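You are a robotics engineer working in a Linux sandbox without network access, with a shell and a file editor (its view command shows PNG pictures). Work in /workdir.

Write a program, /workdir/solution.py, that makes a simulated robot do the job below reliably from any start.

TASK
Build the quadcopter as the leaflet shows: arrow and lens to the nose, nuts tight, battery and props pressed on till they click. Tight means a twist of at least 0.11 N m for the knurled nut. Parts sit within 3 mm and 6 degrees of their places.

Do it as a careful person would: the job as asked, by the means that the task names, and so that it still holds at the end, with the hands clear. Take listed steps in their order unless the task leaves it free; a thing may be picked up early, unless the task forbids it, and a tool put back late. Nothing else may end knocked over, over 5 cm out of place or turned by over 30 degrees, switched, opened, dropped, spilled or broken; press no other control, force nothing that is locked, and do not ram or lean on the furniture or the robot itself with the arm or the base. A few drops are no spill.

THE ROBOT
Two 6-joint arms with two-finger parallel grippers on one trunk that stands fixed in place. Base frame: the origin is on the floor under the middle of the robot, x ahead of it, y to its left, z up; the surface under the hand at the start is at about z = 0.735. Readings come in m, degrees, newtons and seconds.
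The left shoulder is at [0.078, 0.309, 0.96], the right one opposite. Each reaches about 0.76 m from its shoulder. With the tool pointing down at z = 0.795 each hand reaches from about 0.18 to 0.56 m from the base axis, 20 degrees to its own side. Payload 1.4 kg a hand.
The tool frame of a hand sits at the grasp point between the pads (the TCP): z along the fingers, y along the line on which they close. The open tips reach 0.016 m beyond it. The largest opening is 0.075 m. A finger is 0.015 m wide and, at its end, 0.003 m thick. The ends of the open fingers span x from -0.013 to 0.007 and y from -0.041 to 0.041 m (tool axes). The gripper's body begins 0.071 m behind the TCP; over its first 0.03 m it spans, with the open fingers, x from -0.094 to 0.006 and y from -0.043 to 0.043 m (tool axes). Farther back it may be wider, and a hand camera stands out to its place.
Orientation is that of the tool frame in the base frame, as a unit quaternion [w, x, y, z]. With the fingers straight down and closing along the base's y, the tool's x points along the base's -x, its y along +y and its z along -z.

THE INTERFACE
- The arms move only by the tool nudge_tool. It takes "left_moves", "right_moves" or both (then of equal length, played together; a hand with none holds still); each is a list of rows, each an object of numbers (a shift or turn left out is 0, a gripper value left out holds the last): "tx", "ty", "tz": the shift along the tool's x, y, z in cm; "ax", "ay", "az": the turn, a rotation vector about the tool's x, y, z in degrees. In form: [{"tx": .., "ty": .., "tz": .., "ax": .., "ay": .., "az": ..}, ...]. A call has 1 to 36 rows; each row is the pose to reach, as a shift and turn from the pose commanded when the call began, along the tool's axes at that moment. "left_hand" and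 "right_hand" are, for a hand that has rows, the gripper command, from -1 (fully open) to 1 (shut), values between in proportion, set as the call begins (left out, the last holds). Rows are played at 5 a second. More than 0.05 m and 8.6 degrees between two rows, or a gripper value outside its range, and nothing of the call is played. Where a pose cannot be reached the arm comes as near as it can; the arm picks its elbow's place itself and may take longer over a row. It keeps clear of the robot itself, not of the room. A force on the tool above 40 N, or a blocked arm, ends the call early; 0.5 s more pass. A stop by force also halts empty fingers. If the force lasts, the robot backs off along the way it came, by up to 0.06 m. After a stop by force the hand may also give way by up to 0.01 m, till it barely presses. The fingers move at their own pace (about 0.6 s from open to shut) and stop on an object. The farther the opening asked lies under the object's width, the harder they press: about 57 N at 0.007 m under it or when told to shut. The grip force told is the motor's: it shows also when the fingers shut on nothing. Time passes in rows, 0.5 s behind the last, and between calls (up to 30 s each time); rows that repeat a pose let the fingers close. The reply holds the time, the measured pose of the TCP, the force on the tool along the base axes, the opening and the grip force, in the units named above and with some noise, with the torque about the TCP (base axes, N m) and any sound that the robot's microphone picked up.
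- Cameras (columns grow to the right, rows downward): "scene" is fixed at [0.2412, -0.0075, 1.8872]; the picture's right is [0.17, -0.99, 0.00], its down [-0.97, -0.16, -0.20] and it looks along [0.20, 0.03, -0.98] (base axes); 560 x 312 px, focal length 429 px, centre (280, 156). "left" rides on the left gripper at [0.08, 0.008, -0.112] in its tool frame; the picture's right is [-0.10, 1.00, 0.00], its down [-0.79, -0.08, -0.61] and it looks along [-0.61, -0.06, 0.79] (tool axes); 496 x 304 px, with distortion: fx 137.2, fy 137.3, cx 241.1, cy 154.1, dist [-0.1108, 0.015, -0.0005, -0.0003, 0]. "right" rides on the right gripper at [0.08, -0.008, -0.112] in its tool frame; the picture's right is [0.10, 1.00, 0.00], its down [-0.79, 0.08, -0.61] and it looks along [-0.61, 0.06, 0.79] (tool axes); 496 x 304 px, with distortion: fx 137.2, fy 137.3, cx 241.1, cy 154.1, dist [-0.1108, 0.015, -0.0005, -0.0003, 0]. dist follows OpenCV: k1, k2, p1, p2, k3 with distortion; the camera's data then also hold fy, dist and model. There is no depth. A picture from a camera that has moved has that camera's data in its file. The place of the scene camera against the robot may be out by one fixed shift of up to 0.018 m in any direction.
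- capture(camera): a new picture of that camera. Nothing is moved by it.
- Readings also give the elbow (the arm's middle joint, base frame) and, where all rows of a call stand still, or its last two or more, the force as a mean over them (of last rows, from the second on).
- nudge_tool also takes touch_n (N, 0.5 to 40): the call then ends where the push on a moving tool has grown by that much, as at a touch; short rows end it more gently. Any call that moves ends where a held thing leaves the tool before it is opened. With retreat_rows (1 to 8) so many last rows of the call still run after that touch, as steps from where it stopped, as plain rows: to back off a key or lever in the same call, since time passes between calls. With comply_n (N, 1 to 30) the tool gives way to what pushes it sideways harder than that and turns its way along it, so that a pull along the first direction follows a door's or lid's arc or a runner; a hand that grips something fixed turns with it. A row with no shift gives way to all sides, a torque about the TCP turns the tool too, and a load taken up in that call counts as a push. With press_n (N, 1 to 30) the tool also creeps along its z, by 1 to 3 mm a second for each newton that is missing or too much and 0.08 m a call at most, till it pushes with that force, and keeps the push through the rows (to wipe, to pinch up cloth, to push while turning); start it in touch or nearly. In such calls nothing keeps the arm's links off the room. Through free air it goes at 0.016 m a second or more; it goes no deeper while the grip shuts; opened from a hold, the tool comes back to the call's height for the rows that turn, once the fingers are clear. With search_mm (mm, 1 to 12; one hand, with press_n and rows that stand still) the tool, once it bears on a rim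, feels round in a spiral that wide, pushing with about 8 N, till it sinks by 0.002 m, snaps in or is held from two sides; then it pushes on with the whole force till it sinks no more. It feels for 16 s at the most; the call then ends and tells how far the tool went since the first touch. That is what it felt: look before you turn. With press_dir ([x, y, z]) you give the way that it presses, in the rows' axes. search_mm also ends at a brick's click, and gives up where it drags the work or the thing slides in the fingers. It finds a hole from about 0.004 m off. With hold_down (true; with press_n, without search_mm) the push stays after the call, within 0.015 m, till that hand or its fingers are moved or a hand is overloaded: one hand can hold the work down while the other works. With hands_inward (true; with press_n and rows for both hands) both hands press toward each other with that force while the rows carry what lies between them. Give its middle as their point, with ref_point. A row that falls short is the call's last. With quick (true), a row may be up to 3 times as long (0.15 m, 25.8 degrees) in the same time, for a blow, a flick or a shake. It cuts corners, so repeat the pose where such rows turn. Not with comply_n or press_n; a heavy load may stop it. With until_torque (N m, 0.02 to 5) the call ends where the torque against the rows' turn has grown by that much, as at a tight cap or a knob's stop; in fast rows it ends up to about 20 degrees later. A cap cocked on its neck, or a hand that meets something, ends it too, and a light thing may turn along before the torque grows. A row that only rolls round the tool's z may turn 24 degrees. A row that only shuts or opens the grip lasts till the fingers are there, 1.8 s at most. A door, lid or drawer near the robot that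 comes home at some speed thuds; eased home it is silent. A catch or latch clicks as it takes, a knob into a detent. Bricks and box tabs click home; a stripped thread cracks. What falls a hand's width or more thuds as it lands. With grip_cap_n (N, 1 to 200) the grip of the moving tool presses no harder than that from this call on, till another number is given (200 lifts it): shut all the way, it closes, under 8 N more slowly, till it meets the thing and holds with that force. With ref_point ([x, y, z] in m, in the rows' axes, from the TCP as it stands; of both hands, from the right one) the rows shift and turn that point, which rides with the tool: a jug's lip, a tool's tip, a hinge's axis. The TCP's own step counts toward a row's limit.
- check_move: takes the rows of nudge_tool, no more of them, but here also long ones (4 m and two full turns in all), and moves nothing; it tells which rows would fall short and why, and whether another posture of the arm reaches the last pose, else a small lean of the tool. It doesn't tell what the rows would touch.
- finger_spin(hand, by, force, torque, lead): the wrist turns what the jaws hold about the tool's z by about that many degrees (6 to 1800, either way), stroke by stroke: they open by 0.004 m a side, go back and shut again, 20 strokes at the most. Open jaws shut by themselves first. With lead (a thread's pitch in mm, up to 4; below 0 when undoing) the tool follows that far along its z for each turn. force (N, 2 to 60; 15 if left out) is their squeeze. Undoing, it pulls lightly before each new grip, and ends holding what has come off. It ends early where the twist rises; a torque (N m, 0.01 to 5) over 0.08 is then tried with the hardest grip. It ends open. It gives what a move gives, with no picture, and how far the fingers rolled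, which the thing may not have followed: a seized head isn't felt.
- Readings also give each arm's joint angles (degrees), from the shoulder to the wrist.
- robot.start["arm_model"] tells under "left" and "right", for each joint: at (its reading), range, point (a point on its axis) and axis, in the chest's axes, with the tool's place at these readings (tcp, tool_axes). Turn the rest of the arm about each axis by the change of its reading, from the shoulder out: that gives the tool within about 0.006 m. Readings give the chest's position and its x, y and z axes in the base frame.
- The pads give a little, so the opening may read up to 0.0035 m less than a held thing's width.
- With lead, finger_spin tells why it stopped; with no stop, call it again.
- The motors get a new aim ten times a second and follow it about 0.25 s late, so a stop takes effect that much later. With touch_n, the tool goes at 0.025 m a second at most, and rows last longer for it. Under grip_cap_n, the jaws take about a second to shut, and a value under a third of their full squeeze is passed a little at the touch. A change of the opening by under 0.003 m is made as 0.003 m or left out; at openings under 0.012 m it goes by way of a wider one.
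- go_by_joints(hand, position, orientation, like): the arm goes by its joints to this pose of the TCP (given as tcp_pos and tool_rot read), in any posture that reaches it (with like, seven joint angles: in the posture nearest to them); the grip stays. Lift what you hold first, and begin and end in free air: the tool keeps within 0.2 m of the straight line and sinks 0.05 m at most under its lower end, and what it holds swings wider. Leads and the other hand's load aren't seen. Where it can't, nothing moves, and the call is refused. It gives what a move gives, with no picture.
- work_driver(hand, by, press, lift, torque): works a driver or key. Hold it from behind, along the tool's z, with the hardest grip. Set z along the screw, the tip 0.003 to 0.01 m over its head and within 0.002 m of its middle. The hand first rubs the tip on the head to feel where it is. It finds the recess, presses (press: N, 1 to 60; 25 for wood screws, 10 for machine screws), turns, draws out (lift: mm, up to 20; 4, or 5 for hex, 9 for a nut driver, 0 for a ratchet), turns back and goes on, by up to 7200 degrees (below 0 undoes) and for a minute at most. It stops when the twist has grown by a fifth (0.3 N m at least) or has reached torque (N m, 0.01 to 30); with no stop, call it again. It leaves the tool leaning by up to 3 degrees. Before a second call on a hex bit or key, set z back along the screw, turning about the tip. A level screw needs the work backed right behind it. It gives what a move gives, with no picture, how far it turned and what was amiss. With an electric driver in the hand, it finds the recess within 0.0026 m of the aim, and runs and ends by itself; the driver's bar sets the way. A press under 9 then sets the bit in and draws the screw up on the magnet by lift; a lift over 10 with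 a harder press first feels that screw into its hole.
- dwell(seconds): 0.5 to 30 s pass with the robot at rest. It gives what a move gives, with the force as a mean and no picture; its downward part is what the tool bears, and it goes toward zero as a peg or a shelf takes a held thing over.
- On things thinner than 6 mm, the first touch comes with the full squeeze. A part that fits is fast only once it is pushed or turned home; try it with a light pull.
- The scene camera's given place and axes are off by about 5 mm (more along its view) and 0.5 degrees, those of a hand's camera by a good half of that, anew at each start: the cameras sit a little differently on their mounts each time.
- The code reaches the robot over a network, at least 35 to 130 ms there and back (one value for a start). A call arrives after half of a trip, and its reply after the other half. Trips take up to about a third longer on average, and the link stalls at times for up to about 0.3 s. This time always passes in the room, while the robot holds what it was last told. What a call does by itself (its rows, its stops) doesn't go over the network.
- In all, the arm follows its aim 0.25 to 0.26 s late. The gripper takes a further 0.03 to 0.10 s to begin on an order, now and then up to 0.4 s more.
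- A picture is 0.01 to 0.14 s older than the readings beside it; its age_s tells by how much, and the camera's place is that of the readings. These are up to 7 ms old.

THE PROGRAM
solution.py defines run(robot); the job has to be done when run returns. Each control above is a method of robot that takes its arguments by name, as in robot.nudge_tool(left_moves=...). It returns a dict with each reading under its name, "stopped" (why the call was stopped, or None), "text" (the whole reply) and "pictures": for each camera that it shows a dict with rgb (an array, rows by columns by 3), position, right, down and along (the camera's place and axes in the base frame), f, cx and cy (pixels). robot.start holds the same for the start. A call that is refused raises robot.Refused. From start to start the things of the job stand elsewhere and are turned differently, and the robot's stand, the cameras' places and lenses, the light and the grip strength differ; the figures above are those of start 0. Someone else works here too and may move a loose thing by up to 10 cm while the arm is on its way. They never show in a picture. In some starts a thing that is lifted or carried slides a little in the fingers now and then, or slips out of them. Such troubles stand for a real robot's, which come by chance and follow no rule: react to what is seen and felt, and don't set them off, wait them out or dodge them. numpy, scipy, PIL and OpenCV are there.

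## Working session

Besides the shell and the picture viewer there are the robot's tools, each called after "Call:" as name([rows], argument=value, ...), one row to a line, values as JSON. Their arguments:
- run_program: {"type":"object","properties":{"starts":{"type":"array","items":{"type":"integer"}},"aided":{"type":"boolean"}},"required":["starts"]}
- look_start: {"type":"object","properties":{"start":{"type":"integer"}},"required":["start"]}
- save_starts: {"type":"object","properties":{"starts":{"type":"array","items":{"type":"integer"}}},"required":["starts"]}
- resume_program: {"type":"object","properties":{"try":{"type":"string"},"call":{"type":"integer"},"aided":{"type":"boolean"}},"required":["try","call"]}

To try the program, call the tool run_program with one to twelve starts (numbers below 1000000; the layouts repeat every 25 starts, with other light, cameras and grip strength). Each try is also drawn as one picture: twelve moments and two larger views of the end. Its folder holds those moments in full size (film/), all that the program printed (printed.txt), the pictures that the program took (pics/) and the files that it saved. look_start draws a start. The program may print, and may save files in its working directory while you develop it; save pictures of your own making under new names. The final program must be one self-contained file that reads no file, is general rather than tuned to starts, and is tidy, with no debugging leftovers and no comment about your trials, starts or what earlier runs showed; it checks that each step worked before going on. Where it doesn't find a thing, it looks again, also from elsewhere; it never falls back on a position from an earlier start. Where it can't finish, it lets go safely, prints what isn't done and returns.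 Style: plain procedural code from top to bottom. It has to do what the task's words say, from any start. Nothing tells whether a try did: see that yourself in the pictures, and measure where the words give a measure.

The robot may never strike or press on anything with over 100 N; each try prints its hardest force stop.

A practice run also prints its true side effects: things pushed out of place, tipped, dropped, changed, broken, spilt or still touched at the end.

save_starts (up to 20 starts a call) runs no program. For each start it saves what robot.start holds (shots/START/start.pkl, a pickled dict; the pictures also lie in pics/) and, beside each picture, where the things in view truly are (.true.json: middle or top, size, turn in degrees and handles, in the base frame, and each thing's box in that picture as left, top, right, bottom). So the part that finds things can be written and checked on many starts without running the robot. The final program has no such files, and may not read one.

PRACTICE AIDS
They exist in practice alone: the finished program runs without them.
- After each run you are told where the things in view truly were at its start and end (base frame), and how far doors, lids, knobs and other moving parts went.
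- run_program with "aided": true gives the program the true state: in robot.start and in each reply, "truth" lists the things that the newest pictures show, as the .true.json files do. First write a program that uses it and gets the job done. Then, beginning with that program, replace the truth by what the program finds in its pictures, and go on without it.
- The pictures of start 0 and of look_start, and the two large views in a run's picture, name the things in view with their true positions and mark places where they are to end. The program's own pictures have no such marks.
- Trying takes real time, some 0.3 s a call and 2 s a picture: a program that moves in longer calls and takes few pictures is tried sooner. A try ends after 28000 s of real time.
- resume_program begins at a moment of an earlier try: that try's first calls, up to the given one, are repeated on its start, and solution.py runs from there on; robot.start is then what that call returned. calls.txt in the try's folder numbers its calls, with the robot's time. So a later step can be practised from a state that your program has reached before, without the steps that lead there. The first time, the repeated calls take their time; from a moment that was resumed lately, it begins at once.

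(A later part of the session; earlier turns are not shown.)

```bash
cd /workdir && cat src/d_cam.py src/e_arm.py src/f_belief.py
```

```text
# ---------------------------------------------------------------- pictures

def make_view(picture):
    axes = np.array([picture['right'], picture['down'], picture['along']], float).T
    return {'T': pose(picture['position'], Rotation.from_matrix(axes).as_matrix()),
            'f': np.array([picture['f'], picture.get('fy', picture['f'])]),
            'c': np.array([picture['cx'], picture['cy']]),
            'dist': np.array(picture.get('dist', [0] * 5), float),
            'image': np.asarray(picture['rgb'], np.float32) / 180}


def project(view, points):
    """Pixel places of points; those behind the camera land far outside."""
    X = (points - view['T'][:3, 3]) @ view['T'][:3, :3]
    z = np.maximum(X[..., 2], 0.2 * np.hypot(X[..., 0], X[..., 1]) + 1e-9)
    x, y = X[..., 0] / z, X[..., 1] / z
    k1, k2, p1, p2, k3 = view['dist']
    r = x * x + y * y
    g = 1 + r * (k1 + r * (k2 + r * k3))
    return np.stack([x * g + 2 * p1 * x * y + p2 * (r + 2 * x * x),
                     y * g + p1 * (r + 2 * y * y) + 2 * p2 * x * y], -1) * view['f'] + view['c']


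def rays_through(view, pixels):
    K = np.array([[view['f'][0], 0, view['c'][0]], [0, view['f'][1], view['c'][1]], [0, 0, 1]])
    flat = cv2.undistortPointsIter(np.asarray(pixels, float).reshape(-1, 1, 2), K, view['dist'], None, None,
                                   (cv2.TERM_CRITERIA_COUNT, 25, 0))[:, 0]
    return unit(np.c_[flat, np.ones(len(flat))]) @ view['T'][:3, :3].T


def in_picture(view, pixels, border=2):
    rows, columns = view['image'].shape[:2]
    return ((pixels >= border) & (pixels <= np.array([columns, rows]) - 1 - border)).all(-1)


def sample(image, pixels):
    """Values of an image at pixel places of shape (n, m, 2)."""
    pixels = pixels.astype(np.float32)
    return cv2.remap(image, pixels[..., 0], pixels[..., 1], cv2.INTER_LINEAR, borderMode=cv2.BORDER_REPLICATE)


def pixel_slopes(view, points, normals):
    """How far the pictured points move along the normals for each metre along x, y and z."""
    steps = project(view, points[:, None] + np.r_[np.zeros((1, 3)), np.eye(3) * 1e-5])
    return np.einsum('nkp,np->nk', steps[:, 1:] - steps[:, :1], normals) / 1e-5


def outline_samples(view, scene, wanted):
    """Points on the visible outlines of the wanted things, with the colours on both sides."""
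    eye, found = view['T'][:3, 3], []
    for k in wanted:
        shape, T = scene[k]
        a, b, s, f, g = shape['edges'].T
        o = (eye - T[:3, 3]) @ T[:3, :3]
        facing = shape['planes'][..., :3] @ o + shape['planes'][..., 3] > 0
        edge = np.nonzero(facing[s, f] != facing[s, g])[0]
        A, B = shape['points'][a[edge]], shape['points'][b[edge]]
        length = np.linalg.norm(B - A, axis=1)
        closest = A + (B - A) * np.clip(((o - A) * (B - A)).sum(1) / (length ** 2 + 1e-12), 0, 1)[:, None]
        count = np.ceil(length / np.linalg.norm(closest - o, axis=1) * view['f'][0] / 2).clip(1, 250).astype(int)
        i = np.repeat(np.arange(len(edge)), count)
        t = (np.arange(len(i)) - np.repeat(np.cumsum(count) - count, count) + 0.5) / count[i]
        local, step = A[i] + (B - A)[i] * t[:, None], (B - A)[i] / count[i, None]
        found.append(np.c_[np.full(len(i), k), s[edge][i], edge[i], t, local, carry(T, local), step @ T[:3, :3].T])
    found = np.concatenate(found)
    found = found[in_picture(view, project(view, found[:, 7:10]), 3)]
    if not len(found):
        return None
    thing, solid, world = found[:, 0].astype(int), found[:, 1].astype(int), found[:, 7:10]
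    pixel = project(view, world)
    along = (project(view, world + found[:, 10:] * 0.01) - pixel) * 100
    normal = unit(along)[:, ::-1] * [-1, 1]
    rays = rays_through(view, np.r_[pixel + 0.15 * normal, pixel - 0.15 * normal])
    depth, met, met_solid, colour = (v.reshape(2, -1) for v in cast(scene, eye, rays))
    own = (met == thing) & (met_solid == solid)
    inner, n = own[1].astype(int), np.arange(len(thing))
    normal *= (2 * inner - 1)[:, None]
    inside, outside = colour[inner, n], colour[1 - inner, n]
    keep = (own[0] != own[1]) & (inside != outside)
    for c in ('hand', 'none'):
        keep &= (outside != COLOUR_ID[c]) & (inside != COLOUR_ID[c])
    samples = {'thing': thing, 'solid': solid, 'edge': found[:, 2].astype(int), 't': found[:, 3],
               'local': found[:, 4:7], 'world': world, 'pixel': pixel, 'normal': normal, 'inside': inside,
               'outside': outside, 'weight': np.minimum(np.linalg.norm(along, axis=1) / 2, 1)}
    return {key: value[keep] for key, value in samples.items()} if keep.any() else None


def find_edges(view, samples, reach):
    """The three best edges across each outline sample: their offsets in pixels and their merits."""
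    offsets = np.arange(-reach - 2, reach + 2.1, 0.5)
    normal = samples['normal']
    line = samples['pixel'][:, None] + normal[:, None] * offsets[:, None]
    side = normal[:, None, ::-1] * [-0.8, 0.8]
    profile = sum(sample(view['image'], line + k * side) for k in (-1, 0, 1)) / 3
    a, b = PALETTE[samples['inside']], PALETTE[samples['outside']]
    contrast = b - a
    contrast -= 0.6 * contrast.mean(1, keepdims=True)
    unsure = np.isin(samples['inside'], COLOUR_ID['silver']) | np.isin(samples['outside'], COLOUR_ID['silver'])
    unsure &= np.ptp(contrast, axis=1) < 0.05
    level = np.einsum('nmk,nk->nm', profile, unit(contrast))
    slope = (level[:, 4:] - level[:, :-4]) / 2 + level[:, 3:-1] - level[:, 1:-3]
    slope[unsure] = abs(slope[unsure])
    before, middle, after = slope[:, 1:-3], slope[:, 2:-2], slope[:, 3:-1]
    fine = np.clip((before - after) / np.minimum(before - 2 * middle + after, -1e-6), -1, 1) / 4
    merit = middle ** 2 / (middle ** 2 + 0.2 ** 2) * ((middle >= before) & (middle > after) & (middle > 0.05))
    merit *= in_picture(view, line[:, 4:-4], 2)
    best = np.argsort(-merit, axis=1)[:, :3]
    return np.take_along_axis(offsets[4:-4] + fine, best, 1), np.take_along_axis(merit, best, 1)


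# ---------------------------------------------------------------- the arms' geometry

SIDE = {'left': 1, 'right': -1}
JOINTS = [0, 1, 3, 4, 5, 6]
LOWEST = np.array([-100, -60, 29, -85, 18, -116.0])
HIGHEST = np.array([100, 114, 160, 85, 162, 116.0])
UPPER_ARM, FOREARM, ELBOW_STEP, WRIST_LINK = 0.264, 0.245, 0.06, 0.074
WRIST_IN_TOOL = np.array([-0.044, 0, -0.1663])
PAD = np.array([0.6, 0, 9]) * MM
DOWN = np.diag([-1.0, 1, -1])


def shoulder(hand):
    return np.array([0.06, 0.3 * SIDE[hand], 0.96])


def chain(hand, q):
    """For joint angles in degrees: a point on each joint's axis, the axes, and the tool's pose (base frame)."""
    s, q = SIDE[hand], np.moveaxis(np.asarray(q, float), -1, 0)
    R1 = turn(2, -s * q[0])
    R2, R3, R4 = (R1 @ turn(1, a) for a in (q[1], q[1] + q[2] - 90, q[1] + q[2] + q[3] - 180))
    R6 = R4 @ turn(0, s * (q[4] - 90)) @ turn(2, s * q[5]) @ DOWN
    p2 = shoulder(hand) + 0.02 * R1[..., 0]
    p3 = p2 + UPPER_ARM * R2[..., 2]
    p4 = p3 + R3 @ [FOREARM, 0, ELBOW_STEP]
    p5 = p4 - WRIST_LINK * R4[..., 2]
    points = np.stack([p2 - 0.02 * R1[..., 0], p2, p3, p4, p5, p5], -2)
    axes = np.stack([-s * R1[..., 2], R1[..., 1], R1[..., 1], R1[..., 1], s * R4[..., 0], -s * R6[..., 2]], -2)
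    return points, axes, pose(p5 - R6 @ WRIST_IN_TOOL, R6)


def tool_at(hand, q):
    return chain(hand, q)[2]


def joint_slopes(hand, q, point=None):
    """How a point of the tool (its TCP if none is given) shifts and turns for each degree of each joint."""
    points, axes, T = chain(hand, q)
    point = T[:3, 3] if point is None else point
    return np.radians(np.c_[np.cross(axes, point - points), axes]).T


def joints_for(hand, T):
    """Joint angles for tool poses; one out of reach gets a stretched elbow."""
    s, R = SIDE[hand], T[..., :3, :3]
    wrist = T[..., :3, 3] + R @ WRIST_IN_TOOL - shoulder(hand)
    swing = heading(wrist)
    R = turn(2, -swing) @ R @ DOWN
    pitch = np.arctan2(R[..., 0, 2], R[..., 2, 2])
    pitch -= 2 * np.pi * (pitch > 2)
    side = -np.arcsin(np.clip(R[..., 1, 2], -1, 1))
    roll = np.arctan2(R[..., 1, 0], R[..., 1, 1])
    x = np.hypot(wrist[..., 0], wrist[..., 1]) - 0.02 + WRIST_LINK * np.sin(pitch)
    z = wrist[..., 2] + WRIST_LINK * np.cos(pitch)
    lower = np.hypot(FOREARM, ELBOW_STEP)
    bend = np.arccos(np.clip((x * x + z * z - UPPER_ARM ** 2 - lower ** 2) / (2 * UPPER_ARM * lower), -1, 1))
    q2 = np.arctan2(x, z) - np.arctan2(lower * np.sin(bend), UPPER_ARM + lower * np.cos(bend))
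    q3 = bend + np.arctan2(ELBOW_STEP, FOREARM)
    q4 = pitch - q2 - q3 + np.pi
    return np.degrees(np.stack([-s * np.radians(swing), q2, q3, q4, np.pi / 2 + s * side, s * roll], -1))


def spare(q):
    """The degrees that joint angles keep from their useful limits."""
    return np.minimum(q - LOWEST, HIGHEST - q).min(-1)


def weight_torques(hand, q):
    """About what the links' weight puts on each joint, in N m."""
    points, axes, T = chain(hand, q)
    centres = np.r_[(points[1:4] + points[2:5]) / 2, carry(T, np.array([[-0.044, 0, -0.146], [-0.035, 0, -0.095]]))]
    weights = np.outer([1.47, 0.98, 0.47, 0.4, 0.6], -9.81 * UP)
    return np.array([(np.cross(centres - points[j], weights)[max(j - 1, 0):] @ axes[j]).sum() for j in range(6)])
# ---------------------------------------------------------------- what is believed, and how surely

# One Kalman filter holds the robot's place against the board, each arm's reading errors and every part's pose.
KIT = {'frame': 1, 'arm': 4, 'clamp': 1, 'driver': 1, 'camera': 1, 'autopilot': 1, 'deck': 1, 'nut': 4, 'battery': 1,
       'green prop': 2, 'orange prop': 2}
OFFSET, DRIFT, SAG, MOUNT, SWELL, PER_ARM = 0, 6, 12, 18, 24, 25
UNKNOWNS = 6 + 2 * PER_ARM + 6 * sum(KIT.values())
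DRIFT_SPREAD = np.array([.2, .2, .2, .3, .3, .3])
WORLD, ARMS, THINGS = {}, {}, {}


def spreads(mm, degrees):
    return np.r_[np.broadcast_to(mm, 3) * MM, np.radians(np.broadcast_to(degrees, 3))]


def begin_belief(start):
    """Sets up the filter; the board is first taken to lie straight ahead."""
    WORLD.update(stand=pose((-0.53, 0, -0.747)), board=np.eye(4), reading=start, views=[], clicks=0)
    first = [spreads((100, 100, 3), (.3, .3, 1.5))]
    for i, hand in enumerate(SIDE):
        ARMS[hand] = {'slot': 6 + PER_ARM * i, 'errors': np.zeros(PER_ARM), 'q': read_angles(hand, start),
                      'opening': start[hand + '_opening']}
        given = inverse(tool_at(hand, ARMS[hand]['q'])) @ make_view(start['pictures'][hand])['T']
        ARMS[hand].update(given_mount=given, mount=given)
        first += [[1.5, 1.5, 1.5, 2, 2.5, 4], DRIFT_SPREAD, [0, .15, .15, .6, .6, 1], spreads(3, .5), [.25]]
    THINGS.clear()
    for kind, count in KIT.items():
        for i in range(count):
            THINGS[kind if count == 1 else f'{kind} {i + 1}'] = {
                'kind': kind, 'slot': 6 + 2 * PER_ARM + 6 * len(THINGS), 'T': np.eye(4), 'hand': None,
                'known': False, 'placed': False}
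    WORLD['spread'] = np.diag(np.concatenate(first + [np.zeros(6 * len(THINGS))]) ** 2)


def read_angles(hand, reading):
    turned = tool_at(hand, np.array(reading[hand + '_joint angles'])[JOINTS])[:3, :3]
    return joints_for(hand, pose(reading[hand + '_tcp_pos'], turned))


def angle_errors(hand, q):
    e = ARMS[hand]['errors']
    return e[OFFSET:DRIFT] + e[DRIFT:SAG] + e[SAG:MOUNT] * weight_torques(hand, q)


def tool_pose(hand, q=None):
    """Where the tool truly is in the board's frame when the joints read q."""
    q = ARMS[hand]['q'] if q is None else np.asarray(q)
    return WORLD['stand'] @ tool_at(hand, q + angle_errors(hand, q.reshape(-1, 6).mean(0)))


def readings_for(hand, T):
    """What the joints read when the tool truly is at T; for a stack of poses, roughly."""
    q = joints_for(hand, inverse(WORLD['stand']) @ T)
    if q.ndim > 1:
        return q - angle_errors(hand, np.array([0, 55, 80, 20, 90, 0.0]))
    return q - angle_errors(hand, q - angle_errors(hand, q))


def place_of(name):
    thing = THINGS[name]
    return tool_pose(thing['hand']) @ thing['T'] if thing['hand'] else thing['T']


def held_by(hand):
    return next((name for name, thing in THINGS.items() if thing['hand'] == hand), None)


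def lever(origin, point):
    L = np.eye(6)
    L[:3, 3:] = np.cross(np.eye(3), point - origin).T
    return L


def both(R):
    return np.kron(np.eye(2), R)


def tool_slopes(hand, point):
    """How a point that rides with the tool shifts and turns with each unknown."""
    stand, q, slot = WORLD['stand'], ARMS[hand]['q'], ARMS[hand]['slot']
    J = both(stand[:3, :3]) @ joint_slopes(hand, q + angle_errors(hand, q), (point - stand[:3, 3]) @ stand[:3, :3])
    A = np.zeros((6, UNKNOWNS))
    A[:, :6] = lever(np.zeros(3), point)
    A[:, slot:slot + MOUNT] = np.c_[J, J, J * weight_torques(hand, q)]
    return A


def camera_slopes(hand, point):
    tool, slot = tool_pose(hand), ARMS[hand]['slot'] + MOUNT
    A = tool_slopes(hand, point)
    A[:, slot:slot + 6] = lever((tool @ ARMS[hand]['mount'])[:3, 3], point) @ both(tool[:3, :3])
    return A


def thing_slopes(name):
    hand, slot = THINGS[name]['hand'], THINGS[name]['slot']
    A = tool_slopes(hand, place_of(name)[:3, 3]) if hand else np.zeros((6, UNKNOWNS))
    A[:, slot:slot + 6] = both(tool_pose(hand)[:3, :3]) if hand else np.eye(6)
    return A


def correct(step):
    WORLD['stand'] = nudged(np.eye(4), step[:6]) @ WORLD['stand']
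    for arm in ARMS.values():
        own = step[arm['slot']:arm['slot'] + PER_ARM]
        arm['errors'] = arm['errors'] + own
        arm['mount'] = nudged(arm['mount'], own[MOUNT:SWELL])
    for thing in THINGS.values():
        thing['T'] = nudged(thing['T'], step[thing['slot']:thing['slot'] + 6])


def learn(A, surprise, spread):
    """Takes in that A times the unknowns' errors is the surprise, give or take the spread."""
    P = WORLD['spread']
    gain = np.linalg.solve(A @ P @ A.T + np.diag(np.square(spread)), A @ P).T
    P = P - gain @ A @ P
    WORLD['spread'] = (P + P.T) / 2
    correct(gain @ surprise)


def loosen(slot, spread):
    i = slot + np.arange(len(spread))
    WORLD['spread'][i, i] += np.square(spread)


def loosen_about(name, point, spread):
    """Makes a thing's pose less sure by shifts, and by turns about a point; all in the frame that it rides with."""
    slot, L = THINGS[name]['slot'], lever(point, THINGS[name]['T'][:3, 3])
    WORLD['spread'][slot:slot + 6, slot:slot + 6] += L @ np.diag(np.square(spread)) @ L.T


def loosen_together(names, point, spread):
    """Makes the poses of things that move as one less sure by shifts, and by turns about a point."""
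    A = np.zeros((UNKNOWNS, 6))
    for thing in (THINGS[name] for name in names):
        A[thing['slot']:thing['slot'] + 6] = lever(point, thing['T'][:3, 3]) * spread
    WORLD['spread'] += A @ A.T


def jostle(mm, degrees, rise=0.0):
    """All that is fitted may have shifted, turned and risen in the jig together, and each part a little on its own."""
    fitted = [name for name, thing in THINGS.items() if thing['placed']]
    loosen_together(fitted, np.zeros(3), spreads((mm, mm, rise), (rise, rise, degrees)))
    for name in fitted:
        loosen(THINGS[name]['slot'], spreads((.05, .05, .02), (.02, .02, .2)))


def put(name, T, spread):
    """Forgets all about a thing's pose and takes it to be T in the board's frame."""
    thing, P = THINGS[name], WORLD['spread']
    thing.update(T=T, hand=None, known=True, seen=True)
    P[thing['slot']:thing['slot'] + 6] = P[:, thing['slot']:thing['slot'] + 6] = 0
    loosen(thing['slot'], spread)


def hand_over(name, hand):
    """From now on the thing rides with that hand, or with none."""
    thing, T, A = THINGS[name], place_of(name), thing_slopes(name)
    if hand:
        tool = tool_pose(hand)
        T, A = inverse(tool) @ T, both(tool[:3, :3].T) @ (A - tool_slopes(hand, T[:3, 3]))
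    F = np.eye(UNKNOWNS)
    F[thing['slot']:thing['slot'] + 6] = A
    WORLD['spread'] = F @ WORLD['spread'] @ F.T
    thing.update(T=T, hand=hand)


def note_motion(hand, q):
    """Play in the gears makes the readings' errors wander as the joints turn."""
    arm = ARMS[hand]
    travel = abs(q - arm['q'])
    keep = np.exp(-(travel + 0.15 * travel.sum()) / 25)
    i = arm['slot'] + DRIFT + np.arange(6)
    WORLD['spread'][i] *= keep[:, None]
    WORLD['spread'][:, i] *= keep
    loosen(i[0], DRIFT_SPREAD * np.sqrt(1 - keep ** 2))
    arm['errors'][DRIFT:SAG] *= keep
    arm['q'] = q


def note_reading(reading):
    WORLD['reading'] = reading
    WORLD['clicks'] += any(sound in str(reading.get('heard')) for sound in ('snap', 'click'))
    for hand, arm in ARMS.items():
        note_motion(hand, read_angles(hand, reading))
        arm['opening'] = reading[hand + '_opening']
```

```bash
cd /workdir && cat src/g_see.py src/h_room.py
```

```text
# ---------------------------------------------------------------- fitting the shapes to the pictures

def scene_now(hand=None):
    """The shapes and poses of all that is known, by name; a hand's fingers and its load if one is given."""
    scene = {name: (SHAPES[name], WORLD['board']) for name in ('board', 'table')}
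    scene.update({name: (SHAPES[thing['kind']], place_of(name)) for name, thing in THINGS.items()
                  if thing['known'] and thing['hand'] in (None, hand)})
    if hand:
        scene['fingers'] = make_shape(finger_solids(ARMS[hand]['opening'])), tool_pose(hand)
    return scene


def camera_pose(hand):
    return tool_pose(hand) @ ARMS[hand]['mount']


def coarse_pixels(view, step=6):
    rows, columns = view['image'].shape[:2]
    return np.mgrid[step // 2:columns:step, step // 2:rows:step].reshape(2, -1).T


def balance(view, scene):
    """Scales the picture's colours so that the lit board is white."""
    pixels = coarse_pixels(view)
    colour = cast(list(scene.values()), view['T'][:3, 3], rays_through(view, pixels))[3]
    seen = view['image'][pixels[:, 1], pixels[:, 0]][colour == COLOUR_ID['mat']]
    seen = seen[np.ptp(seen, axis=1) < 0.25 * seen.mean(1)]
    if len(seen) > 30:
        level = seen.mean(1)
        low, high = np.percentile(level, [50, 90])
        view['image'] /= np.median(seen[(level >= low) & (level <= high)], axis=0)


def nearest_edges(offsets, merits, shift, scale):
    """For each outline sample moved by the shift: the way to its likeliest edge and that edge's weight."""
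    miss = offsets - shift[..., None]
    weight = merits / (1 + (miss / scale) ** 2) ** 2
    best = weight.argmax(-1)[..., None]
    return np.take_along_axis(miss, best, -1)[..., 0], np.take_along_axis(weight, best, -1)[..., 0]


def best_start(B, offsets, merits, reach):
    """Tries several starting guesses z, for which the samples move by B z, and gives the best outcome."""
    some = slice(None, None, 1 + len(B) // 250)
    B, offsets, merits = B[some], offsets[some], merits[some]
    ways = np.linalg.svd(B, full_matrices=False)[2][:6]
    B = B @ ways.T
    z = np.random.default_rng(0).normal(size=(32, len(ways))) * np.linspace(0, 1.6, 32)[:, None]
    for scale in np.geomspace(max(reach / 4, 1), 0.8, 7):
        miss, weight = nearest_edges(offsets, merits, z @ B.T, scale)
        weight = weight / scale ** 2
        H = (B.T * weight[:, None]) @ B + np.eye(len(ways))
        z = z + np.linalg.solve(H, ((weight * miss) @ B - z)[..., None])[..., 0]
    worth = nearest_edges(offsets, merits, z @ B.T, 1.2)[1].sum(1) - 0.7 * (z * z).sum(1)
    return z[worth.argmax()] @ ways


def fit_outlines(view, scene, names, S, swell):
    """Finds the twists of the named shapes (and the change in how far bright areas swell) that suit the picture.

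    S is their spread beforehand. Gives the twists, the information on them, and for each shape the
    number of outline samples in view and the share of them that found an edge.
    """
    values, vectors = np.linalg.eigh(S)
    L = vectors * np.sqrt(np.maximum(values, 0))
    z, unsure, wanted = np.zeros(len(S)), np.eye(len(S)), [list(scene).index(name) for name in names]
    for attempt in range(4):
        y, moved = L @ z, list(scene.values())
        for i, k in enumerate(wanted):
            moved[k] = moved[k][0], nudged(moved[k][1], y[6 * i:6 * i + 6])
        samples = outline_samples(view, moved, wanted)
        if samples is None:
            return None
        G, J = pixel_slopes(view, samples['world'], samples['normal']), np.zeros((len(samples['world']), len(S)))
        for i, k in enumerate(wanted):
            own = samples['thing'] == k
            J[own, 6 * i:6 * i + 6] = np.c_[G[own], np.cross(samples['world'][own] - moved[k][1][:3, 3], G[own])]
        J[:, -1] = np.clip((PALETTE[samples['inside']] - PALETTE[samples['outside']]).mean(1) / 0.4, -1, 1)
        B = J @ L
        reach = int(np.clip(2.5 + 3 * np.percentile(np.sqrt(((B @ unsure) * B).sum(1)), 80), 2, 16 if not attempt else 6))
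        offsets, merits = find_edges(view, samples, reach)
        offsets, weighted = offsets - J[:, -1:] * (swell + y[-1]), merits * samples['weight'][:, None]
        step = best_start(B, offsets, weighted, reach) if not attempt and reach > 2 else np.zeros(len(S))
        for scale in (1.5, 1.0, 0.7, 0.7):
            miss, weight = nearest_edges(offsets, weighted, B @ step, scale)
            unsure = np.linalg.inv((B.T * weight) @ B / 0.6 ** 2 + np.eye(len(S)))
            step += unsure @ (B.T @ (weight * miss) / 0.6 ** 2 - z - step)
        z += step
        if attempt and np.percentile(abs(B @ step), 90) < 0.5:
            break
    found = (np.minimum(merits / 0.3, 1) * (abs(offsets - (B @ step)[:, None]) < 1)).max(1) * samples['weight']
    counts = np.array([samples['weight'][samples['thing'] == k].sum() for k in wanted])
    shares = np.array([found[samples['thing'] == k].sum() for k in wanted]) / (counts + 1e-9)
    return L @ z, (J.T * weight) @ J / 0.6 ** 2, counts, shares, z @ z


def take_in(hand, view, names, least_share=0.0):
    """Corrects the belief by the outlines of the named things, unless too few of them are found.

    Gives the number of outline samples in view, the share of them that was found, and how unlikely the correction is.
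    """
    scene, arm = scene_now(hand), ARMS[hand]
    view['T'] = camera_pose(hand)
    rows = []
    for name in names:
        origin = scene[name][1][:3, 3]
        own = thing_slopes(name) if name in THINGS else tool_slopes(hand, origin) if name == 'fingers' else 0
        rows.append(own - camera_slopes(hand, origin))
    A, P = np.concatenate(rows + [np.eye(UNKNOWNS)[[arm['slot'] + SWELL]]]), WORLD['spread']
    slack = [spreads(.3, .08) if name == 'board' else spreads(.4, .3) if name == 'fingers' else spreads(.12, .25)
             for name in names]
    S = A @ P @ A.T + np.diag(np.concatenate(slack + [[.1]]) ** 2)
    for i, (shape, T) in enumerate(scene[name] for name in names):
        depth_doubt = (T[:3, 3] - view['T'][:3, 3]) * 0.2 * MM / shape['radius']
        S[6 * i:6 * i + 3, 6 * i:6 * i + 3] += np.outer(depth_doubt, depth_doubt)
    fit = fit_outlines(view, scene, names, S, arm['errors'][SWELL])
    if fit is None:
        return 0, 0, 0
    y, H, counts, shares, strain = fit
    count, share = counts.sum(), counts @ shares / counts.sum()
    if share >= least_share and count > 6:
        P = P - P @ A.T @ np.linalg.solve(np.eye(len(S)) + H @ S, H) @ A @ P
        correct(WORLD['spread'] @ A.T @ np.linalg.solve(S, y))
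        WORLD['spread'] = (P + P.T) / 2
        view['T'] = camera_pose(hand)
    return count, share, strain


def take_in_load(hand, view, name):
    """Like take_in for a held part: it counts as having stayed as it was unless a slid or swung pose suits far better."""
    thing = THINGS[name]
    before, spread = thing['T'], WORLD['spread']
    stayed, tried = take_in(hand, view, [name], 2), []
    for swing in (0, -15, 15, -30, 30, -50, 50):
        if max([stayed[1] - 0.1] + [t[0] for t in tried]) < 0.6:
            thing['T'], WORLD['spread'] = pose(PAD, turn(1, swing)) @ pose(-PAD) @ before, spread.copy()
            loosen_about(name, PAD, spreads((3, .3, 3), (1.5, 6, 1.5)))
            count, share, strain = take_in(hand, view, [name], 2)
            share *= min(count / max(0.5 * stayed[0], 10), 1)
            tried.append((share - strain / 200 - abs(swing) / 300, thing['T'], WORLD['spread']))
    merit, T, wider = max(tried, key=lambda t: t[0], default=(0, None, None))
    if merit > max(stayed[1] + 0.2, 0.5):
        dbg(name, 'has slid in the fingers')
        thing['T'], WORLD['spread'] = T, wider
        return take_in(hand, view, [name], 0.5)
    thing['T'], WORLD['spread'] = before, spread
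    return take_in(hand, view, [name], 0.5) if thing.pop('just taken', False) else stayed


def take_in_fitted(hand, view, names):
    """Like take_in for the board with all that is fitted, which may have been pushed out of the jig."""
    stayed, spread = take_in(hand, view, names, 0.5), WORLD['spread']
    if stayed[1] >= 0.5:
        return stayed
    for mm in (3, 8) * (len(names) > 1):
        WORLD['spread'], least = spread.copy(), max(stayed[1] + 0.12, 0.5)
        jostle(mm, mm, 1.5)
        moved = take_in(hand, view, names, least)
        if moved[1] >= least:
            dbg('the frame has moved', stayed, moved, twist_between(np.eye(4), THINGS['frame']['T']) * TW)
            return moved
    WORLD['spread'] = spread
    return take_in(hand, view, names, 0.4)


def digest(hand, picture):
    """Lets one picture of a hand's camera correct the belief; gives the picture as a view."""
    view = make_view(picture)
    note_motion(hand, joints_for(hand, view['T'] @ inverse(ARMS[hand]['given_mount'])))
    view.update(T=camera_pose(hand), hand=hand, fits={}, load=[held_by(hand)])
    balance(view, scene_now(hand))
    eye = view['T'][:3, 3]
    near = sorted((np.linalg.norm(place_of(name)[:3, 3] - eye), name) for name, thing in THINGS.items()
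                  if thing['known'] and thing['hand'] in (None, hand))
    fixed = ['board'] + [name for far, name in near if THINGS[name]['placed'] and far < 0.4]
    view['fits']['fingers'] = take_in(hand, view, ['fingers'], 0.5)
    view['fits']['board'] = take_in_fitted(hand, view, fixed)
    for far, name in near:
        if THINGS[name]['hand']:
            view['fits'][name] = take_in_load(hand, view, name)
        elif far < 0.33 and name not in fixed:
            view['fits'][name] = take_in(hand, view, [name], 0.5)
    view['scene'] = scene_now(hand)
    return view
# ---------------------------------------------------------------- heights of all that stands on the table

MAP_CORNER, MAP_SIZE = np.array([-0.5, -0.75]), (900, 1500)
TABLE_TOP = -0.012
STAND = np.array([-0.14, 0.2, 0.009])


def top_heights(shape, T):
    """The cells (1 mm) that a shape covers, and the height of its top there."""
    corners = carry(T, shape['points'])[:, :2]
    low = np.maximum(((corners.min(0) - MAP_CORNER) / MM).astype(int) - 1, 0)
    high = np.minimum(((corners.max(0) - MAP_CORNER) / MM).astype(int) + 3, MAP_SIZE)
    cells = np.mgrid[low[0]:max(high[0], low[0] + 1), low[1]:max(high[1], low[1] + 1)].reshape(2, -1).T
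    eye = np.r_[corners.mean(0), 8.0]
    rays = unit(np.c_[MAP_CORNER + cells * MM, np.full(len(cells), 0.02)] - eye)
    depth, met = cast([(shape, T)], eye, rays)[:2]
    met = (met == 0) & (cells < MAP_SIZE).all(1)
    return tuple(cells[met].T), eye[2] + rays[met, 2] * depth[met]


def bare_heights():
    """The table with the board, its pads, stand and pegs, the leaflet, the shelves and the robot's own platform."""
    x, y = MAP_CORNER[:, None, None] + np.mgrid[:MAP_SIZE[0], :MAP_SIZE[1]] * MM
    H = np.where((x > -0.2133) & (x < 0.1733) & (abs(y) < 0.448), 0, TABLE_TOP).astype(np.float32)
    H[np.hypot(abs(x) - MOTOR * MM, abs(y) - MOTOR * MM) < 0.0125] = 0.003
    H[(abs(abs(x + 0.0025) - 0.0425) < 0.02) & (abs(y - 0.2) < 0.02)] = 0.0055
    H[np.hypot(x - STAND[0], y - STAND[1]) < 0.0175] = STAND[2]
    for px, py in [(-175 + 46 * i, -355) for i in range(4)] + [(a, b) for a in (-100, -160) for b in (-172, -232)]:
        H[np.hypot(x - px * MM, y - py * MM) < 0.0025] = 0.004
    H = np.where(abs(y) < 0.225, np.maximum(H, (x - 0.212) * 2.2), H)
    H[x < -0.27] = -0.1
    H[y > 0.65] = 0.6
    H[x < WORLD['stand'][0, 3] + 0.175] = 0.15
    return H.astype(np.float32)


def heights(without=()):
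    if 'bare' not in WORLD:
        WORLD['bare'] = bare_heights()
    H = WORLD['bare'].copy()
    for name, thing in THINGS.items():
        if thing['known'] and not thing['hand'] and name not in without:
            if 'tops' not in thing or np.greater(gap_between(thing['tops'][0], thing['T']), 0.4).any():
                thing['tops'] = (thing['T'],) + top_heights(SHAPES[thing['kind']], thing['T'])
            _, cells, top = thing['tops']
            H[cells] = np.maximum(H[cells], top)
    return H


def height_at(H, points):
    cells = np.rint((points[..., :2] - MAP_CORNER) / MM).astype(np.int32)
    return H[cells[..., 0].clip(0, MAP_SIZE[0] - 1), cells[..., 1].clip(0, MAP_SIZE[1] - 1)]


def widened(H, mm):
    """The heights with everything grown sideways by about that much."""
    square = int(round(mm * 0.45))
    H = cv2.dilate(H, np.ones((2 * square + 1, 2 * square + 1), np.uint8))
    return cv2.dilate(H, cv2.getStructuringElement(cv2.MORPH_CROSS, (3, 3)), iterations=mm - square)


def terrain(without=()):
    H = heights(without)
    return {mm: widened(H, mm) for mm in (1, 2, 4, 8, 16)}


FINGER_LEVELS = [-60, -40, -20, 0, 16]
FINGER_SIZES = [-50, -38, -24, -13.5, -5], [10, 10, 10, 7.4, 5.8], [27, 17.5, 6.5, 4.4, 3.2]


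def finger_points():
    """Points over the skin of the finger at positive y, with the jaws shut."""
    points = []
    for z in np.r_[16:-20:-3.0, -20:-61:-4.0]:
        x0, x1, thick = (np.interp(z, FINGER_LEVELS, v) for v in FINGER_SIZES)
        points += [(x, thick, z) for x in np.linspace(x0, x1, 2 + int((x1 - x0) / 4))]
        points += [(x, y, z) for x in (x0, x1) for y in np.arange(0, thick - 1, 3)]
    return np.array(points) * MM


def body_points():
    """Points over the gripper's body, the wrist and the camera on its stalk."""
    box = [(x, y, z) for x in np.linspace(-94, 10, 9) for y in np.linspace(-46, 46, 8) for z in (-70, -85, -101)
           if z == -70 or x in (-94, 10) or abs(y) == 46]
    box += [(x, y, -55) for x in (-94, -78, -62) for y in np.linspace(-46, 46, 8)]
    box += [(x, y, z) for x, z in ((-46, -36), (-56, -44)) for y in np.linspace(-30, 30, 7)]
    wrist = [(x, y, z) for x, y in ring(-44, 0, 36, 12) for z in (-120, -150, -180, -205)]
    ball = unit(np.mgrid[-1:2, -1:2, -1:2].reshape(3, -1).T) * 17
    camera = np.r_[ball + [82, 8, -114], ball + [82, -8, -114], np.linspace([10, 0, -106], [70, 0, -112], 6)]
    return np.r_[box, wrist, camera] * MM


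FINGER_POINTS, BODY_POINTS = finger_points(), body_points()


def headroom(maps, T, opening, finger_mm=2, body_mm=8):
    """How far the hand at each tool pose could sink, keeping these distances sideways; for the body, also downward."""
    finger = FINGER_POINTS + np.multiply.outer(opening, [[0, 0.5, 0]])
    fingers, body = carry(T, np.concatenate([finger, finger * [1, -1, 1]], -2)), carry(T, BODY_POINTS)
    return np.minimum((fingers[..., 2] - height_at(maps[finger_mm], fingers)).min(-1),
                      (body[..., 2] - height_at(maps[body_mm], body)).min(-1) - 0.6 * body_mm * MM)


def wrist_over_table(T):
    """Whether the forearm's end keeps away from the shelves beside the table at each tool pose."""
    return abs(T[..., 1, :] @ [-0.044, 0, -0.24, 1]) < 0.55


def skin_points(shape, spacing=0.003):
    """Points along all edges of a shape."""
    A, B = shape['points'][shape['edges'][:, 0]], shape['points'][shape['edges'][:, 1]]
    points = np.concatenate([np.linspace(a, b, 2 + int(np.linalg.norm(b - a) / spacing)) for a, b in zip(A, B)])
    return points[np.unique(np.rint(points / spacing * 3), axis=0, return_index=True)[1]]


SKIN = {kind: skin_points(SHAPES[kind]) for kind in KIT}
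WEIGHT_AT = {kind: SHAPES[kind]['middle'] * [0, 0, 0.9] + [0.066 * (kind == 'arm'), 0, 0] for kind in KIT}


def rested(kind, T, H=None):
    """The pose near T in which a part lies at rest on the heights H, or on level ground."""
    for _ in range(4):
        points, centre = carry(T, SKIN[kind]), T[:3, 3] + T[:3, :3] @ WEIGHT_AT[kind]
        arms, ground = points - centre, 0 if H is None else height_at(H, points)
        rise = np.c_[np.ones(len(points)), arms[:, 1], -arms[:, 0]]
        sink, *tilt = linprog([1, 0, 0], -rise, points[:, 2] - ground, bounds=[(-1, 1), (-.12, .12), (-.12, .12)]).x
        step = np.r_[0, 0, sink, tilt, 0]
        T = nudged(T, lever(centre, T[:3, 3]) @ step)
        if np.abs(tilt).max() < 0.01:
            break
    return T
```

```bash
cd /workdir && cat src/i_move.py src/j_find.py
```

```text
# ---------------------------------------------------------------- moving arms with soft, sticky joints

STIFFNESS = np.radians([80, 80, 80, 10, 10, 10.0])
# A joint moves only when its command leads by some degrees: more under load, and not the same to both sides.
LOAD_FRICTION, SLACK = np.array([0, .12, 0, .5, 0, 0]), np.array([0, -.29, -.16, -.03, 0, 0])
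PARKED = np.array([-15, 5, 95, 75, 90, 0.0])
OPEN = 0.075


def begin_arms(robot):
    """Each arm has its last command in joint angles, and what has been learnt about its friction."""
    WORLD['robot'] = robot
    for hand, arm in ARMS.items():
        arm['friction'] = np.array([.25, .13, .8, .6, .72, .7])
        set_command(hand)


def set_command(hand):
    """Makes the commanded pose the measured one, so that both are known again."""
    T, q = tool_at(hand, ARMS[hand]['q']), ARMS[hand]['q']
    x, y, z, w = Rotation.from_matrix(T[:3, :3]).as_quat().tolist()
    ARMS[hand]['command'] = q
    try:
        note_reading(WORLD['robot'].go_by_joints(hand=hand, position=T[:3, 3].tolist(), orientation=[w, x, y, z],
                                                 like=np.insert(q, 2, 0).tolist()))
    except WORLD['robot'].Refused as refusal:
        print(f'The {hand} arm would not take its measured pose as a command: {refusal}')


def play(hand, commands, **options):
    """Plays joint commands as rows; tells whether all of them were played."""
    arm, rows, pace = ARMS[hand], [], 3 if options.get('quick') else 1
    for q in commands:
        last = rows[-1] if rows else arm['command']
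        mm, degrees = gap_between(tool_at(hand, last), tool_at(hand, q))
        rows += list(np.linspace(last, q, 2 + int(max(mm / 42, degrees / 7.5) / pace))[1:])
    for first in range(0, len(rows), 36):
        part = rows[first:first + 36]
        steps = inverse(tool_at(hand, arm['command'])) @ tool_at(hand, part)
        steps = np.c_[steps[:, :3, 3] * 100, Rotation.from_matrix(steps[:, :3, :3]).as_rotvec(degrees=True)]
        moves = [dict(zip(('tx', 'ty', 'tz', 'ax', 'ay', 'az'), step)) for step in steps.tolist()]
        try:
            reply = WORLD['robot'].nudge_tool(**{hand + '_moves': moves}, **options)
        except WORLD['robot'].Refused as refusal:
            reply = {**WORLD['reading'], 'heard': None, 'stopped': str(refusal)}
        note_reading(reply)
        arm['command'], WORLD['stopped'] = part[-1], reply['stopped'] or ''
        if reply['stopped'] or 'out of reach' in reply['text']:
            dbg('cut short:', reply['stopped'] or 'out of reach')
            set_command(hand)
            return False
    return True


def friction_band(hand, q):
    return ARMS[hand]['friction'] + LOAD_FRICTION * abs(weight_torques(hand, q))


def commands_along(hand, path):
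    """Commands that drag the joints along a path; also the way that each one goes last, and where it should end.

    A joint that has nothing to do keeps its command, so that it cannot creep away.
    """
    at, way, commands, band = ARMS[hand]['q'], np.zeros(6), [], friction_band(hand, path[-1])
    kept = (ARMS[hand]['command'] - SLACK - at).clip(-0.7 * band, 0.7 * band)
    for q in path:
        way = np.where(abs(q - at) > 0.15, np.sign(q - at), way)
        at = np.where((q - at) * way > 0, q, at)
        commands.append(at + SLACK + np.where(way, way * band, kept))
    return commands, way, at + kept * (way == 0)


def follow(hand, path, free=False, **options):
    """Moves along joint angles and ends with slack joints; a move through free air teaches about the friction."""
    arm, before = ARMS[hand], ARMS[hand]['q']
    commands, way, end = commands_along(hand, path)
    if not play(hand, commands + commands[-1:] * 2 + [end + SLACK] * 2, **options):
        return False
    miss = end - arm['q']
    if free and abs(miss).max() > 3.5:
        dbg('the arm is not where it was sent')
        set_command(hand)
        return False
    if free and arm['q'][2] > 55:
        moved = np.ptp(np.r_[[before], path], axis=0) > 2
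        arm['friction'] = arm['friction'] + 0.1 * moved * way * miss.clip(-0.6, 0.6)
    return True


def slopes_at(hand, point):
    """How a point that rides with the tool shifts and turns, in the board's frame, for each degree of each joint."""
    stand, q = WORLD['stand'], ARMS[hand]['q']
    return both(stand[:3, :3]) @ joint_slopes(hand, q + angle_errors(hand, q), carry(inverse(stand), point[None])[0])


def felt_force(hand):
    reading = WORLD['reading']
    return WORLD['stand'][:3, :3] @ reading.get(hand + '_mean force', reading[hand + '_wrist_force'])


def joint_line(hand, a, b, mm=30.0, degrees=6.0):
    """Joint angles from a (left out) to b, in steps that move the tool by no more than that."""
    far, turned = gap_between(tool_at(hand, a), tool_at(hand, b))
    return list(np.linspace(a, b, 2 + int(max(far / mm, turned / degrees, abs(b - a).max() / degrees)))[1:])


def risen(hand, q, height):
    """Joint angles with the tool that much higher, straight up as far as the arm reaches."""
    T = shifted(tool_at(hand, q), height * UP)
    straight = joints_for(hand, T)
    for share in (1, 0.6, 0.3, 0):
        other = q + share * (straight - q)
        if spare(other) > min(spare(q), 0) - 2.5:
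            break
    for _ in range(2):
        other[1] += (T[2, 3] - tool_at(hand, other)[2, 3]) / joint_slopes(hand, other)[2, 1]
    return other


def rising(hand, q, height, mm=12.0):
    return [risen(hand, q, h) for h in np.linspace(0, height, 2 + int(height / MM / mm))[1:]]


def free_height(maps, hand, q):
    """How far the hand and its load are above all that is near them, at one set of readings or several."""
    T, name = tool_pose(hand, q), held_by(hand)
    room = headroom(maps, T, max(ARMS[hand]['opening'], 0.04), 16, 16)
    if name:
        load = carry(T @ THINGS[name]['T'], SKIN[THINGS[name]['kind']][::3])
        room = np.minimum(room, (load[..., 2] - height_at(maps[16], load)).min(-1))
    return room


def travel(hand, goal, maps=None, **options):
    """Goes up, over and down to the joint readings of the goal, once the other hand is parked.

    A stop of one hand also changes the other one's command, so a hand that has been resting sets it anew.
    """
    for other in SIDE:
        if other != hand and abs(ARMS[other]['q'] - PARKED).max() > 6 and abs(goal - PARKED).max() > 1:
            travel(other, PARKED)
            set_command(hand)
    maps = maps or terrain()
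    for _ in range(3):
        ends = ARMS[hand]['q'], np.asarray(goal, float)
        needs = [np.clip(0.02 - free_height(maps, hand, q), 0, 0.09) for q in ends]
        for extra in np.arange(0, 0.21, 0.02):
            up, down = ([q] + rising(hand, q, need + extra, 20) for q, need in zip(ends, needs))
            across = joint_line(hand, up[-1], down[-1])
            if free_height(maps, hand, np.array(across)).min() > 0.012:
                break
        if follow(hand, up[1:] + across + down[-2::-1], True, **options):
            return True
        if WORLD['stopped']:
            return False
    return False


def grip_value(opening):
    return float(np.clip(1 - 2 * opening / OPEN, -1, 1))


def set_jaws(hand, opening, **options):
    return play(hand, [ARMS[hand]['command']] * 6, **{hand + '_hand': grip_value(opening)}, **options)


def look(hand):
    view = digest(hand, WORLD['robot'].capture(camera=hand)['pictures'][hand])
    WORLD['views'] = WORLD['views'][-23:] + [view]
    return view


def pointing(hand, target, tilt, roll=0, swing=0):
    """Tool axes that lean outward from the shoulder toward a point."""
    toward = heading(target - carry(WORLD['stand'], shoulder(hand)[None])[0])
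    return turn(2, toward + np.asarray(swing)) @ turn(1, -np.asarray(tilt)) @ turn(2, roll) @ DOWN


def viewing_angles(hand, target, distance, maps, swing=0, least_tilt=0):
    """Readings at which the hand points at a target from that far off, leaning as little as it can."""
    tilt, swings, back = (v.ravel() for v in np.meshgrid(
        np.arange(least_tilt, 66, 5.0), swing * np.array([1, 0.5, 0]), distance + np.arange(0, 0.2, 0.02)))
    R = pointing(hand, target, tilt, 0, swings)
    T = pose(target - back[:, None] * R[:, :, 2], R)
    q = readings_for(hand, T)
    cost = tilt + abs(swings - swing) + back / MM
    for i in np.argsort(cost):
        if spare(q[i]) > 6 and wrist_over_table(T[i]) and headroom(maps, T[i], OPEN, 16, 16) > 0.02 and T[i, 2, 3] > 0.085:
            return q[i]
    return None
# ---------------------------------------------------------------- finding parts

# For each colour: its hue, the hue's leeway (degrees) and the least strength that counts.
TINTS = {'purple': (-104, 30, .3), 'red': (-40, 22, .55), 'blue': (-174, 25, .33), 'teal': (134, 24, .28),
         'green': (87, 28, .33), 'yellow': (31, 15, .7), 'brass': (31, 15, .55), 'orange': (0, 17, .8),
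         'cork': (8, 18, .4)}
UPRIGHT, SIDES, OVERTURNED = np.eye(3), [turn(0, 90), turn(0, -90)], turn(0, 180)
# For each kind: its telling colour, how far that lies from its origin, the turn that leaves it the same, its ways to lie.
LOOKS = {
    'battery': ('teal', 20, 180, [UPRIGHT, SIDES[0]]),
    'driver': ('blue', 20, 90, [UPRIGHT, OVERTURNED]),
    'autopilot': ('red', 20, 360, [UPRIGHT, OVERTURNED]),
    'camera': ('yellow', 15, 360, [UPRIGHT, OVERTURNED, turn(1, 90)] + SIDES),
    'deck': ('purple', 55, 360, [UPRIGHT, OVERTURNED] + SIDES),
    'arm': ('purple', 15, 360, [UPRIGHT] + SIDES),
    'green prop': ('green', 50, 360, [UPRIGHT, SIDES[0], turn(1, 13) @ OVERTURNED]),
    'orange prop': ('orange', 50, 360, [UPRIGHT, SIDES[0], turn(1, 13) @ OVERTURNED]),
    'nut': ('brass', 12, 180, [UPRIGHT, SIDES[0]]),
    'clamp': ('silver', 120, 90, [UPRIGHT])}
ANCHOR = {kind: np.array([ARM_LENGTH * MM * (kind == 'arm'), 0, 0.01]) for kind in KIT}


def tint_score(image, colour):
    """From -1 to 1: how surely each pixel has that colour."""
    r, g, b = np.moveaxis(np.log(image + 0.08), -1, 0)
    u, v = r - b, 2 * g - r - b
    strength = np.hypot(u, v)
    if colour == 'dark':
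        return np.minimum((0.6 - image.mean(-1)) / 0.2, (0.45 - strength) / 0.1).clip(-0.4, 0.7)
    if colour not in TINTS:
        return np.minimum((image.mean(-1) - 0.35) / 0.2, (0.3 - strength) / 0.1).clip(-0.5, 0)
    hue, leeway, least = TINTS[colour]
    off = abs((np.degrees(np.arctan2(v, u)) - hue + 180) % 360 - 180)
    return np.minimum((strength - least) / 0.12, (leeway - off) / 6).clip(-0.35, 1)


def edge_field(image, half):
    """Edges as complex numbers with twice their angle, near 1 in size where the step is well over half."""
    dx, dy = (cv2.Sobel(image, -1, *order).reshape(image.shape[:2] + (-1,)) / 4 for order in ((1, 0), (0, 1)))
    field = ((dx * dx - dy * dy) + 2j * dx * dy).mean(-1)
    return field / (abs(field) + half ** 2)


def ground_grid(centre, cell, size):
    steps = (np.stack(np.meshgrid(*(np.arange(n) - n // 2 for n in size)), -1)) * cell
    return centre + np.concatenate([steps, np.zeros_like(steps[..., :1])], -1)


def paint(shape, T, eye, centre, cell, canvas):
    """Draws a shape's colour numbers onto the ground, as seen from the eye."""
    points = carry(T, shape['points'])
    points = eye + (points - eye) * ((eye[2] - centre[2]) / np.maximum(eye[2] - points[:, 2], 0.01))[:, None]
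    spots = ((points[:, :2] - centre[:2]) / cell + np.array(canvas.shape[::-1]) // 2).clip(-2000, 2000)
    spots = np.rint(spots * 16).astype(np.int32)
    for s in np.argsort(shape['centres'] @ T[2, :3]):
        cv2.fillConvexPoly(canvas, cv2.convexHull(spots[shape['spans'][s]]), int(shape['colour'][s]) + 1, shift=4)
    return canvas


def ground_picture(view, centre, cell, size, others):
    """A view laid onto the ground, and how much each cell counts; the other things and the hand do not count."""
    if 'clear' not in view:
        pixels = coarse_pixels(view, 4)
        own = [view['scene'][name] for name in view['scene'] if name == 'fingers' or name in view.get('load', ())]
        clear = cast(own, view['T'][:3, 3], rays_through(view, pixels))[1] < 0
        clear = cv2.erode(clear.reshape(-1, len(view['image']) // 4).T.astype(np.float32), np.ones((3, 3)))
        view['clear'] = cv2.resize(clear, view['image'].shape[1::-1])
    points, eye = ground_grid(centre, cell, size), view['T'][:3, 3]
    pixels, far = project(view, points), np.linalg.norm(points - eye, axis=-1)
    sharpness = (cell * view['f'][0]) ** 2 * (eye[2] - centre[2]) / far ** 3
    weight = in_picture(view, pixels) * sample(view['clear'], pixels) * np.minimum(sharpness, (cell / 0.0012) ** 2)
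    below = eye + (points - eye) * (eye[2] - TABLE_TOP) / (eye[2] - centre[2])
    weight *= (below[..., 0] > -0.228) & (abs(below[..., 1]) < 0.615)
    taken = np.zeros(size[::-1], np.uint8)
    for shape, T in others:
        paint(shape, T, eye, centre, cell, taken)
    taken = cv2.dilate(taken, np.ones((3, 3)), iterations=max(1, round(0.002 / cell)))
    image = sample(cv2.GaussianBlur(view['image'], (0, 0), 0.5) if cell > 0.002 else view['image'], pixels)
    return image, (weight * (taken == 0)).astype(np.float32)


def match(shape, poses, views, centre, cell, size, others):
    """For each pose shifted by each whole number of cells: how well the views show the shape there.

    Also gives what a perfect likeness would score without a shift.
    """
    colours = [list(COLOURS)[c] for c in np.unique(shape['colour'])]
    total, perfect = np.zeros((len(poses), size, size // 2 + 1), np.complex64), np.zeros(len(poses))
    for view in views:
        image, weight = ground_picture(view, centre, cell, (size, size), others)
        edges = edge_field(np.log(image + 0.15), 0.16) * weight
        seen = np.array([tint_score(image, c) * weight for c in colours] + [edges.real, edges.imag], np.float32)
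        drawn = np.zeros((len(poses),) + seen.shape, np.float32)
        for i, T in enumerate(poses):
            canvas = paint(shape, T, view['T'][:3, 3], centre, cell / 2, np.zeros((2 * size, 2 * size), np.uint8))
            masks = np.stack([cv2.resize((canvas == COLOUR_ID[c] + 1).astype(np.float32), (size, size),
                                         interpolation=cv2.INTER_AREA) for c in colours], -1)
            edges = edge_field(masks, 0.3) * 0.0015 / cell
            drawn[i, :-2], drawn[i, -2], drawn[i, -1] = np.moveaxis(masks, -1, 0), edges.real, edges.imag
            telling = masks @ [c in TINTS or 0.7 * (c == 'dark') for c in colours]
            perfect[i] += ((telling + abs(edges)) * np.maximum(weight, 0.3 * weight.max())).sum()
        total += (fft.rfft2(seen) * fft.rfft2(drawn).conj()).sum(1)
    return fft.fftshift(fft.irfft2(total, (size, size)), axes=(1, 2)), perfect


def best_shifts(scores, cell, reach):
    """For each map of scores: the best one within reach of no shift, and its shift."""
    shifts = ground_grid(np.zeros(3), cell, scores.shape[1:]).reshape(-1, 3)
    near = np.nonzero(np.linalg.norm(shifts, axis=1) <= reach)[0]
    scores = scores.reshape(len(scores), -1)[:, near]
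    return scores.max(1), shifts[near[scores.argmax(1)]]


def peaks(scores, count, apart):
    """The rows and columns of the highest values that lie so many cells apart."""
    scores, found = scores.astype(np.float32), []
    while len(found) < count and scores.max() > 0:
        row, column = np.unravel_index(scores.argmax(), scores.shape)
        found.append((row, column))
        cv2.circle(scores, (int(column), int(row)), apart, 0, -1)
    return found


def locate_board(hand):
    """Looks for the frame in its jig with the cork pads round it, and tries each likely place on the board's outline."""
    picture = WORLD['robot'].capture(camera=hand)['pictures'][hand]
    view = make_view(picture)
    view.update(T=camera_pose(hand), scene=scene_now(hand))
    balance(view, view['scene'])
    landmark = make_shape(frame_solids() + board_solids()[2:6])
    poses, places = pose(R=turn(2, np.arange(-15, 16, 5))), ground_grid(np.zeros(3), 0.003, (240, 240))
    scores = match(landmark, poses, [view], np.zeros(3), 0.003, 240, [])[0] * (abs(places).max(-1) < 0.26)
    before, outcomes = copy.deepcopy((WORLD['stand'], WORLD['spread'], ARMS, THINGS)), []
    for row, column in peaks(scores.max(0), 6, 15):
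        found = shifted(poses[scores[:, row, column].argmax()], places[row, column])
        put('frame', np.eye(4), spreads((.4, .4, .1), (.05, .05, .4)))
        THINGS['frame'].update(placed=True, seat=np.eye(4))
        learn(-camera_slopes(hand, found[:3, 3])[[0, 1, 5]], twist_between(np.eye(4), found)[[0, 1, 5]], [.008, .008, .05])
        fits = digest(hand, picture)['fits']
        count, share, _ = take_in(hand, view, ['frame'], 2)
        outcomes.append((min(fits['board'][1], share) * (count > 40), (WORLD['stand'], WORLD['spread'], {**ARMS}, {**THINGS})))
        recall(copy.deepcopy(before))
    share, outcome = max(outcomes, key=lambda o: o[0], default=(0, None))
    if share > 0.55:
        recall(outcome)
    return share > 0.55


def recall(belief):
    WORLD['stand'], WORLD['spread'], arms, things = belief
    ARMS.update(arms)
    THINGS.update(things)


def find_board():
    """Points a hand at the middle of the table, and at other places if need be, till the board is found."""
    for x, y in ((0, 0), (0, 0), (-0.06, -0.1), (-0.06, 0.1), (0.05, 0.1), (0.05, -0.1)):
        hand = 'right' if ARMS['right']['q'][0] < PARKED[0] + 6 else 'left'
        WORLD['bare'] = np.full(MAP_SIZE, 0.07, np.float32)
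        q = viewing_angles(hand, np.array([x, y, 0]), 0.16, terrain(), least_tilt=10)
        if q is not None and travel(hand, q) and locate_board(hand):
            del WORLD['bare']
            return True
    return False


def survey(shift=0.0):
    """Both hands take pictures all over the board from high up; gives the views."""
    views, maps = [], terrain()
    for hand in ('right', 'left'):
        for i, y in enumerate((-0.04, 0.12, 0.27, 0.42)):
            for x, swing in ((-0.13, 20), (0.07, -20))[::1 - i % 2 * 2]:
                target = np.array([x + shift, (y + shift) * SIDE[hand], 0])
                q = viewing_angles(hand, target, 0.12, maps, swing * (-1) ** i, 5)
                if q is not None and travel(hand, q, maps):
                    views.append(look(hand))
    return views
```

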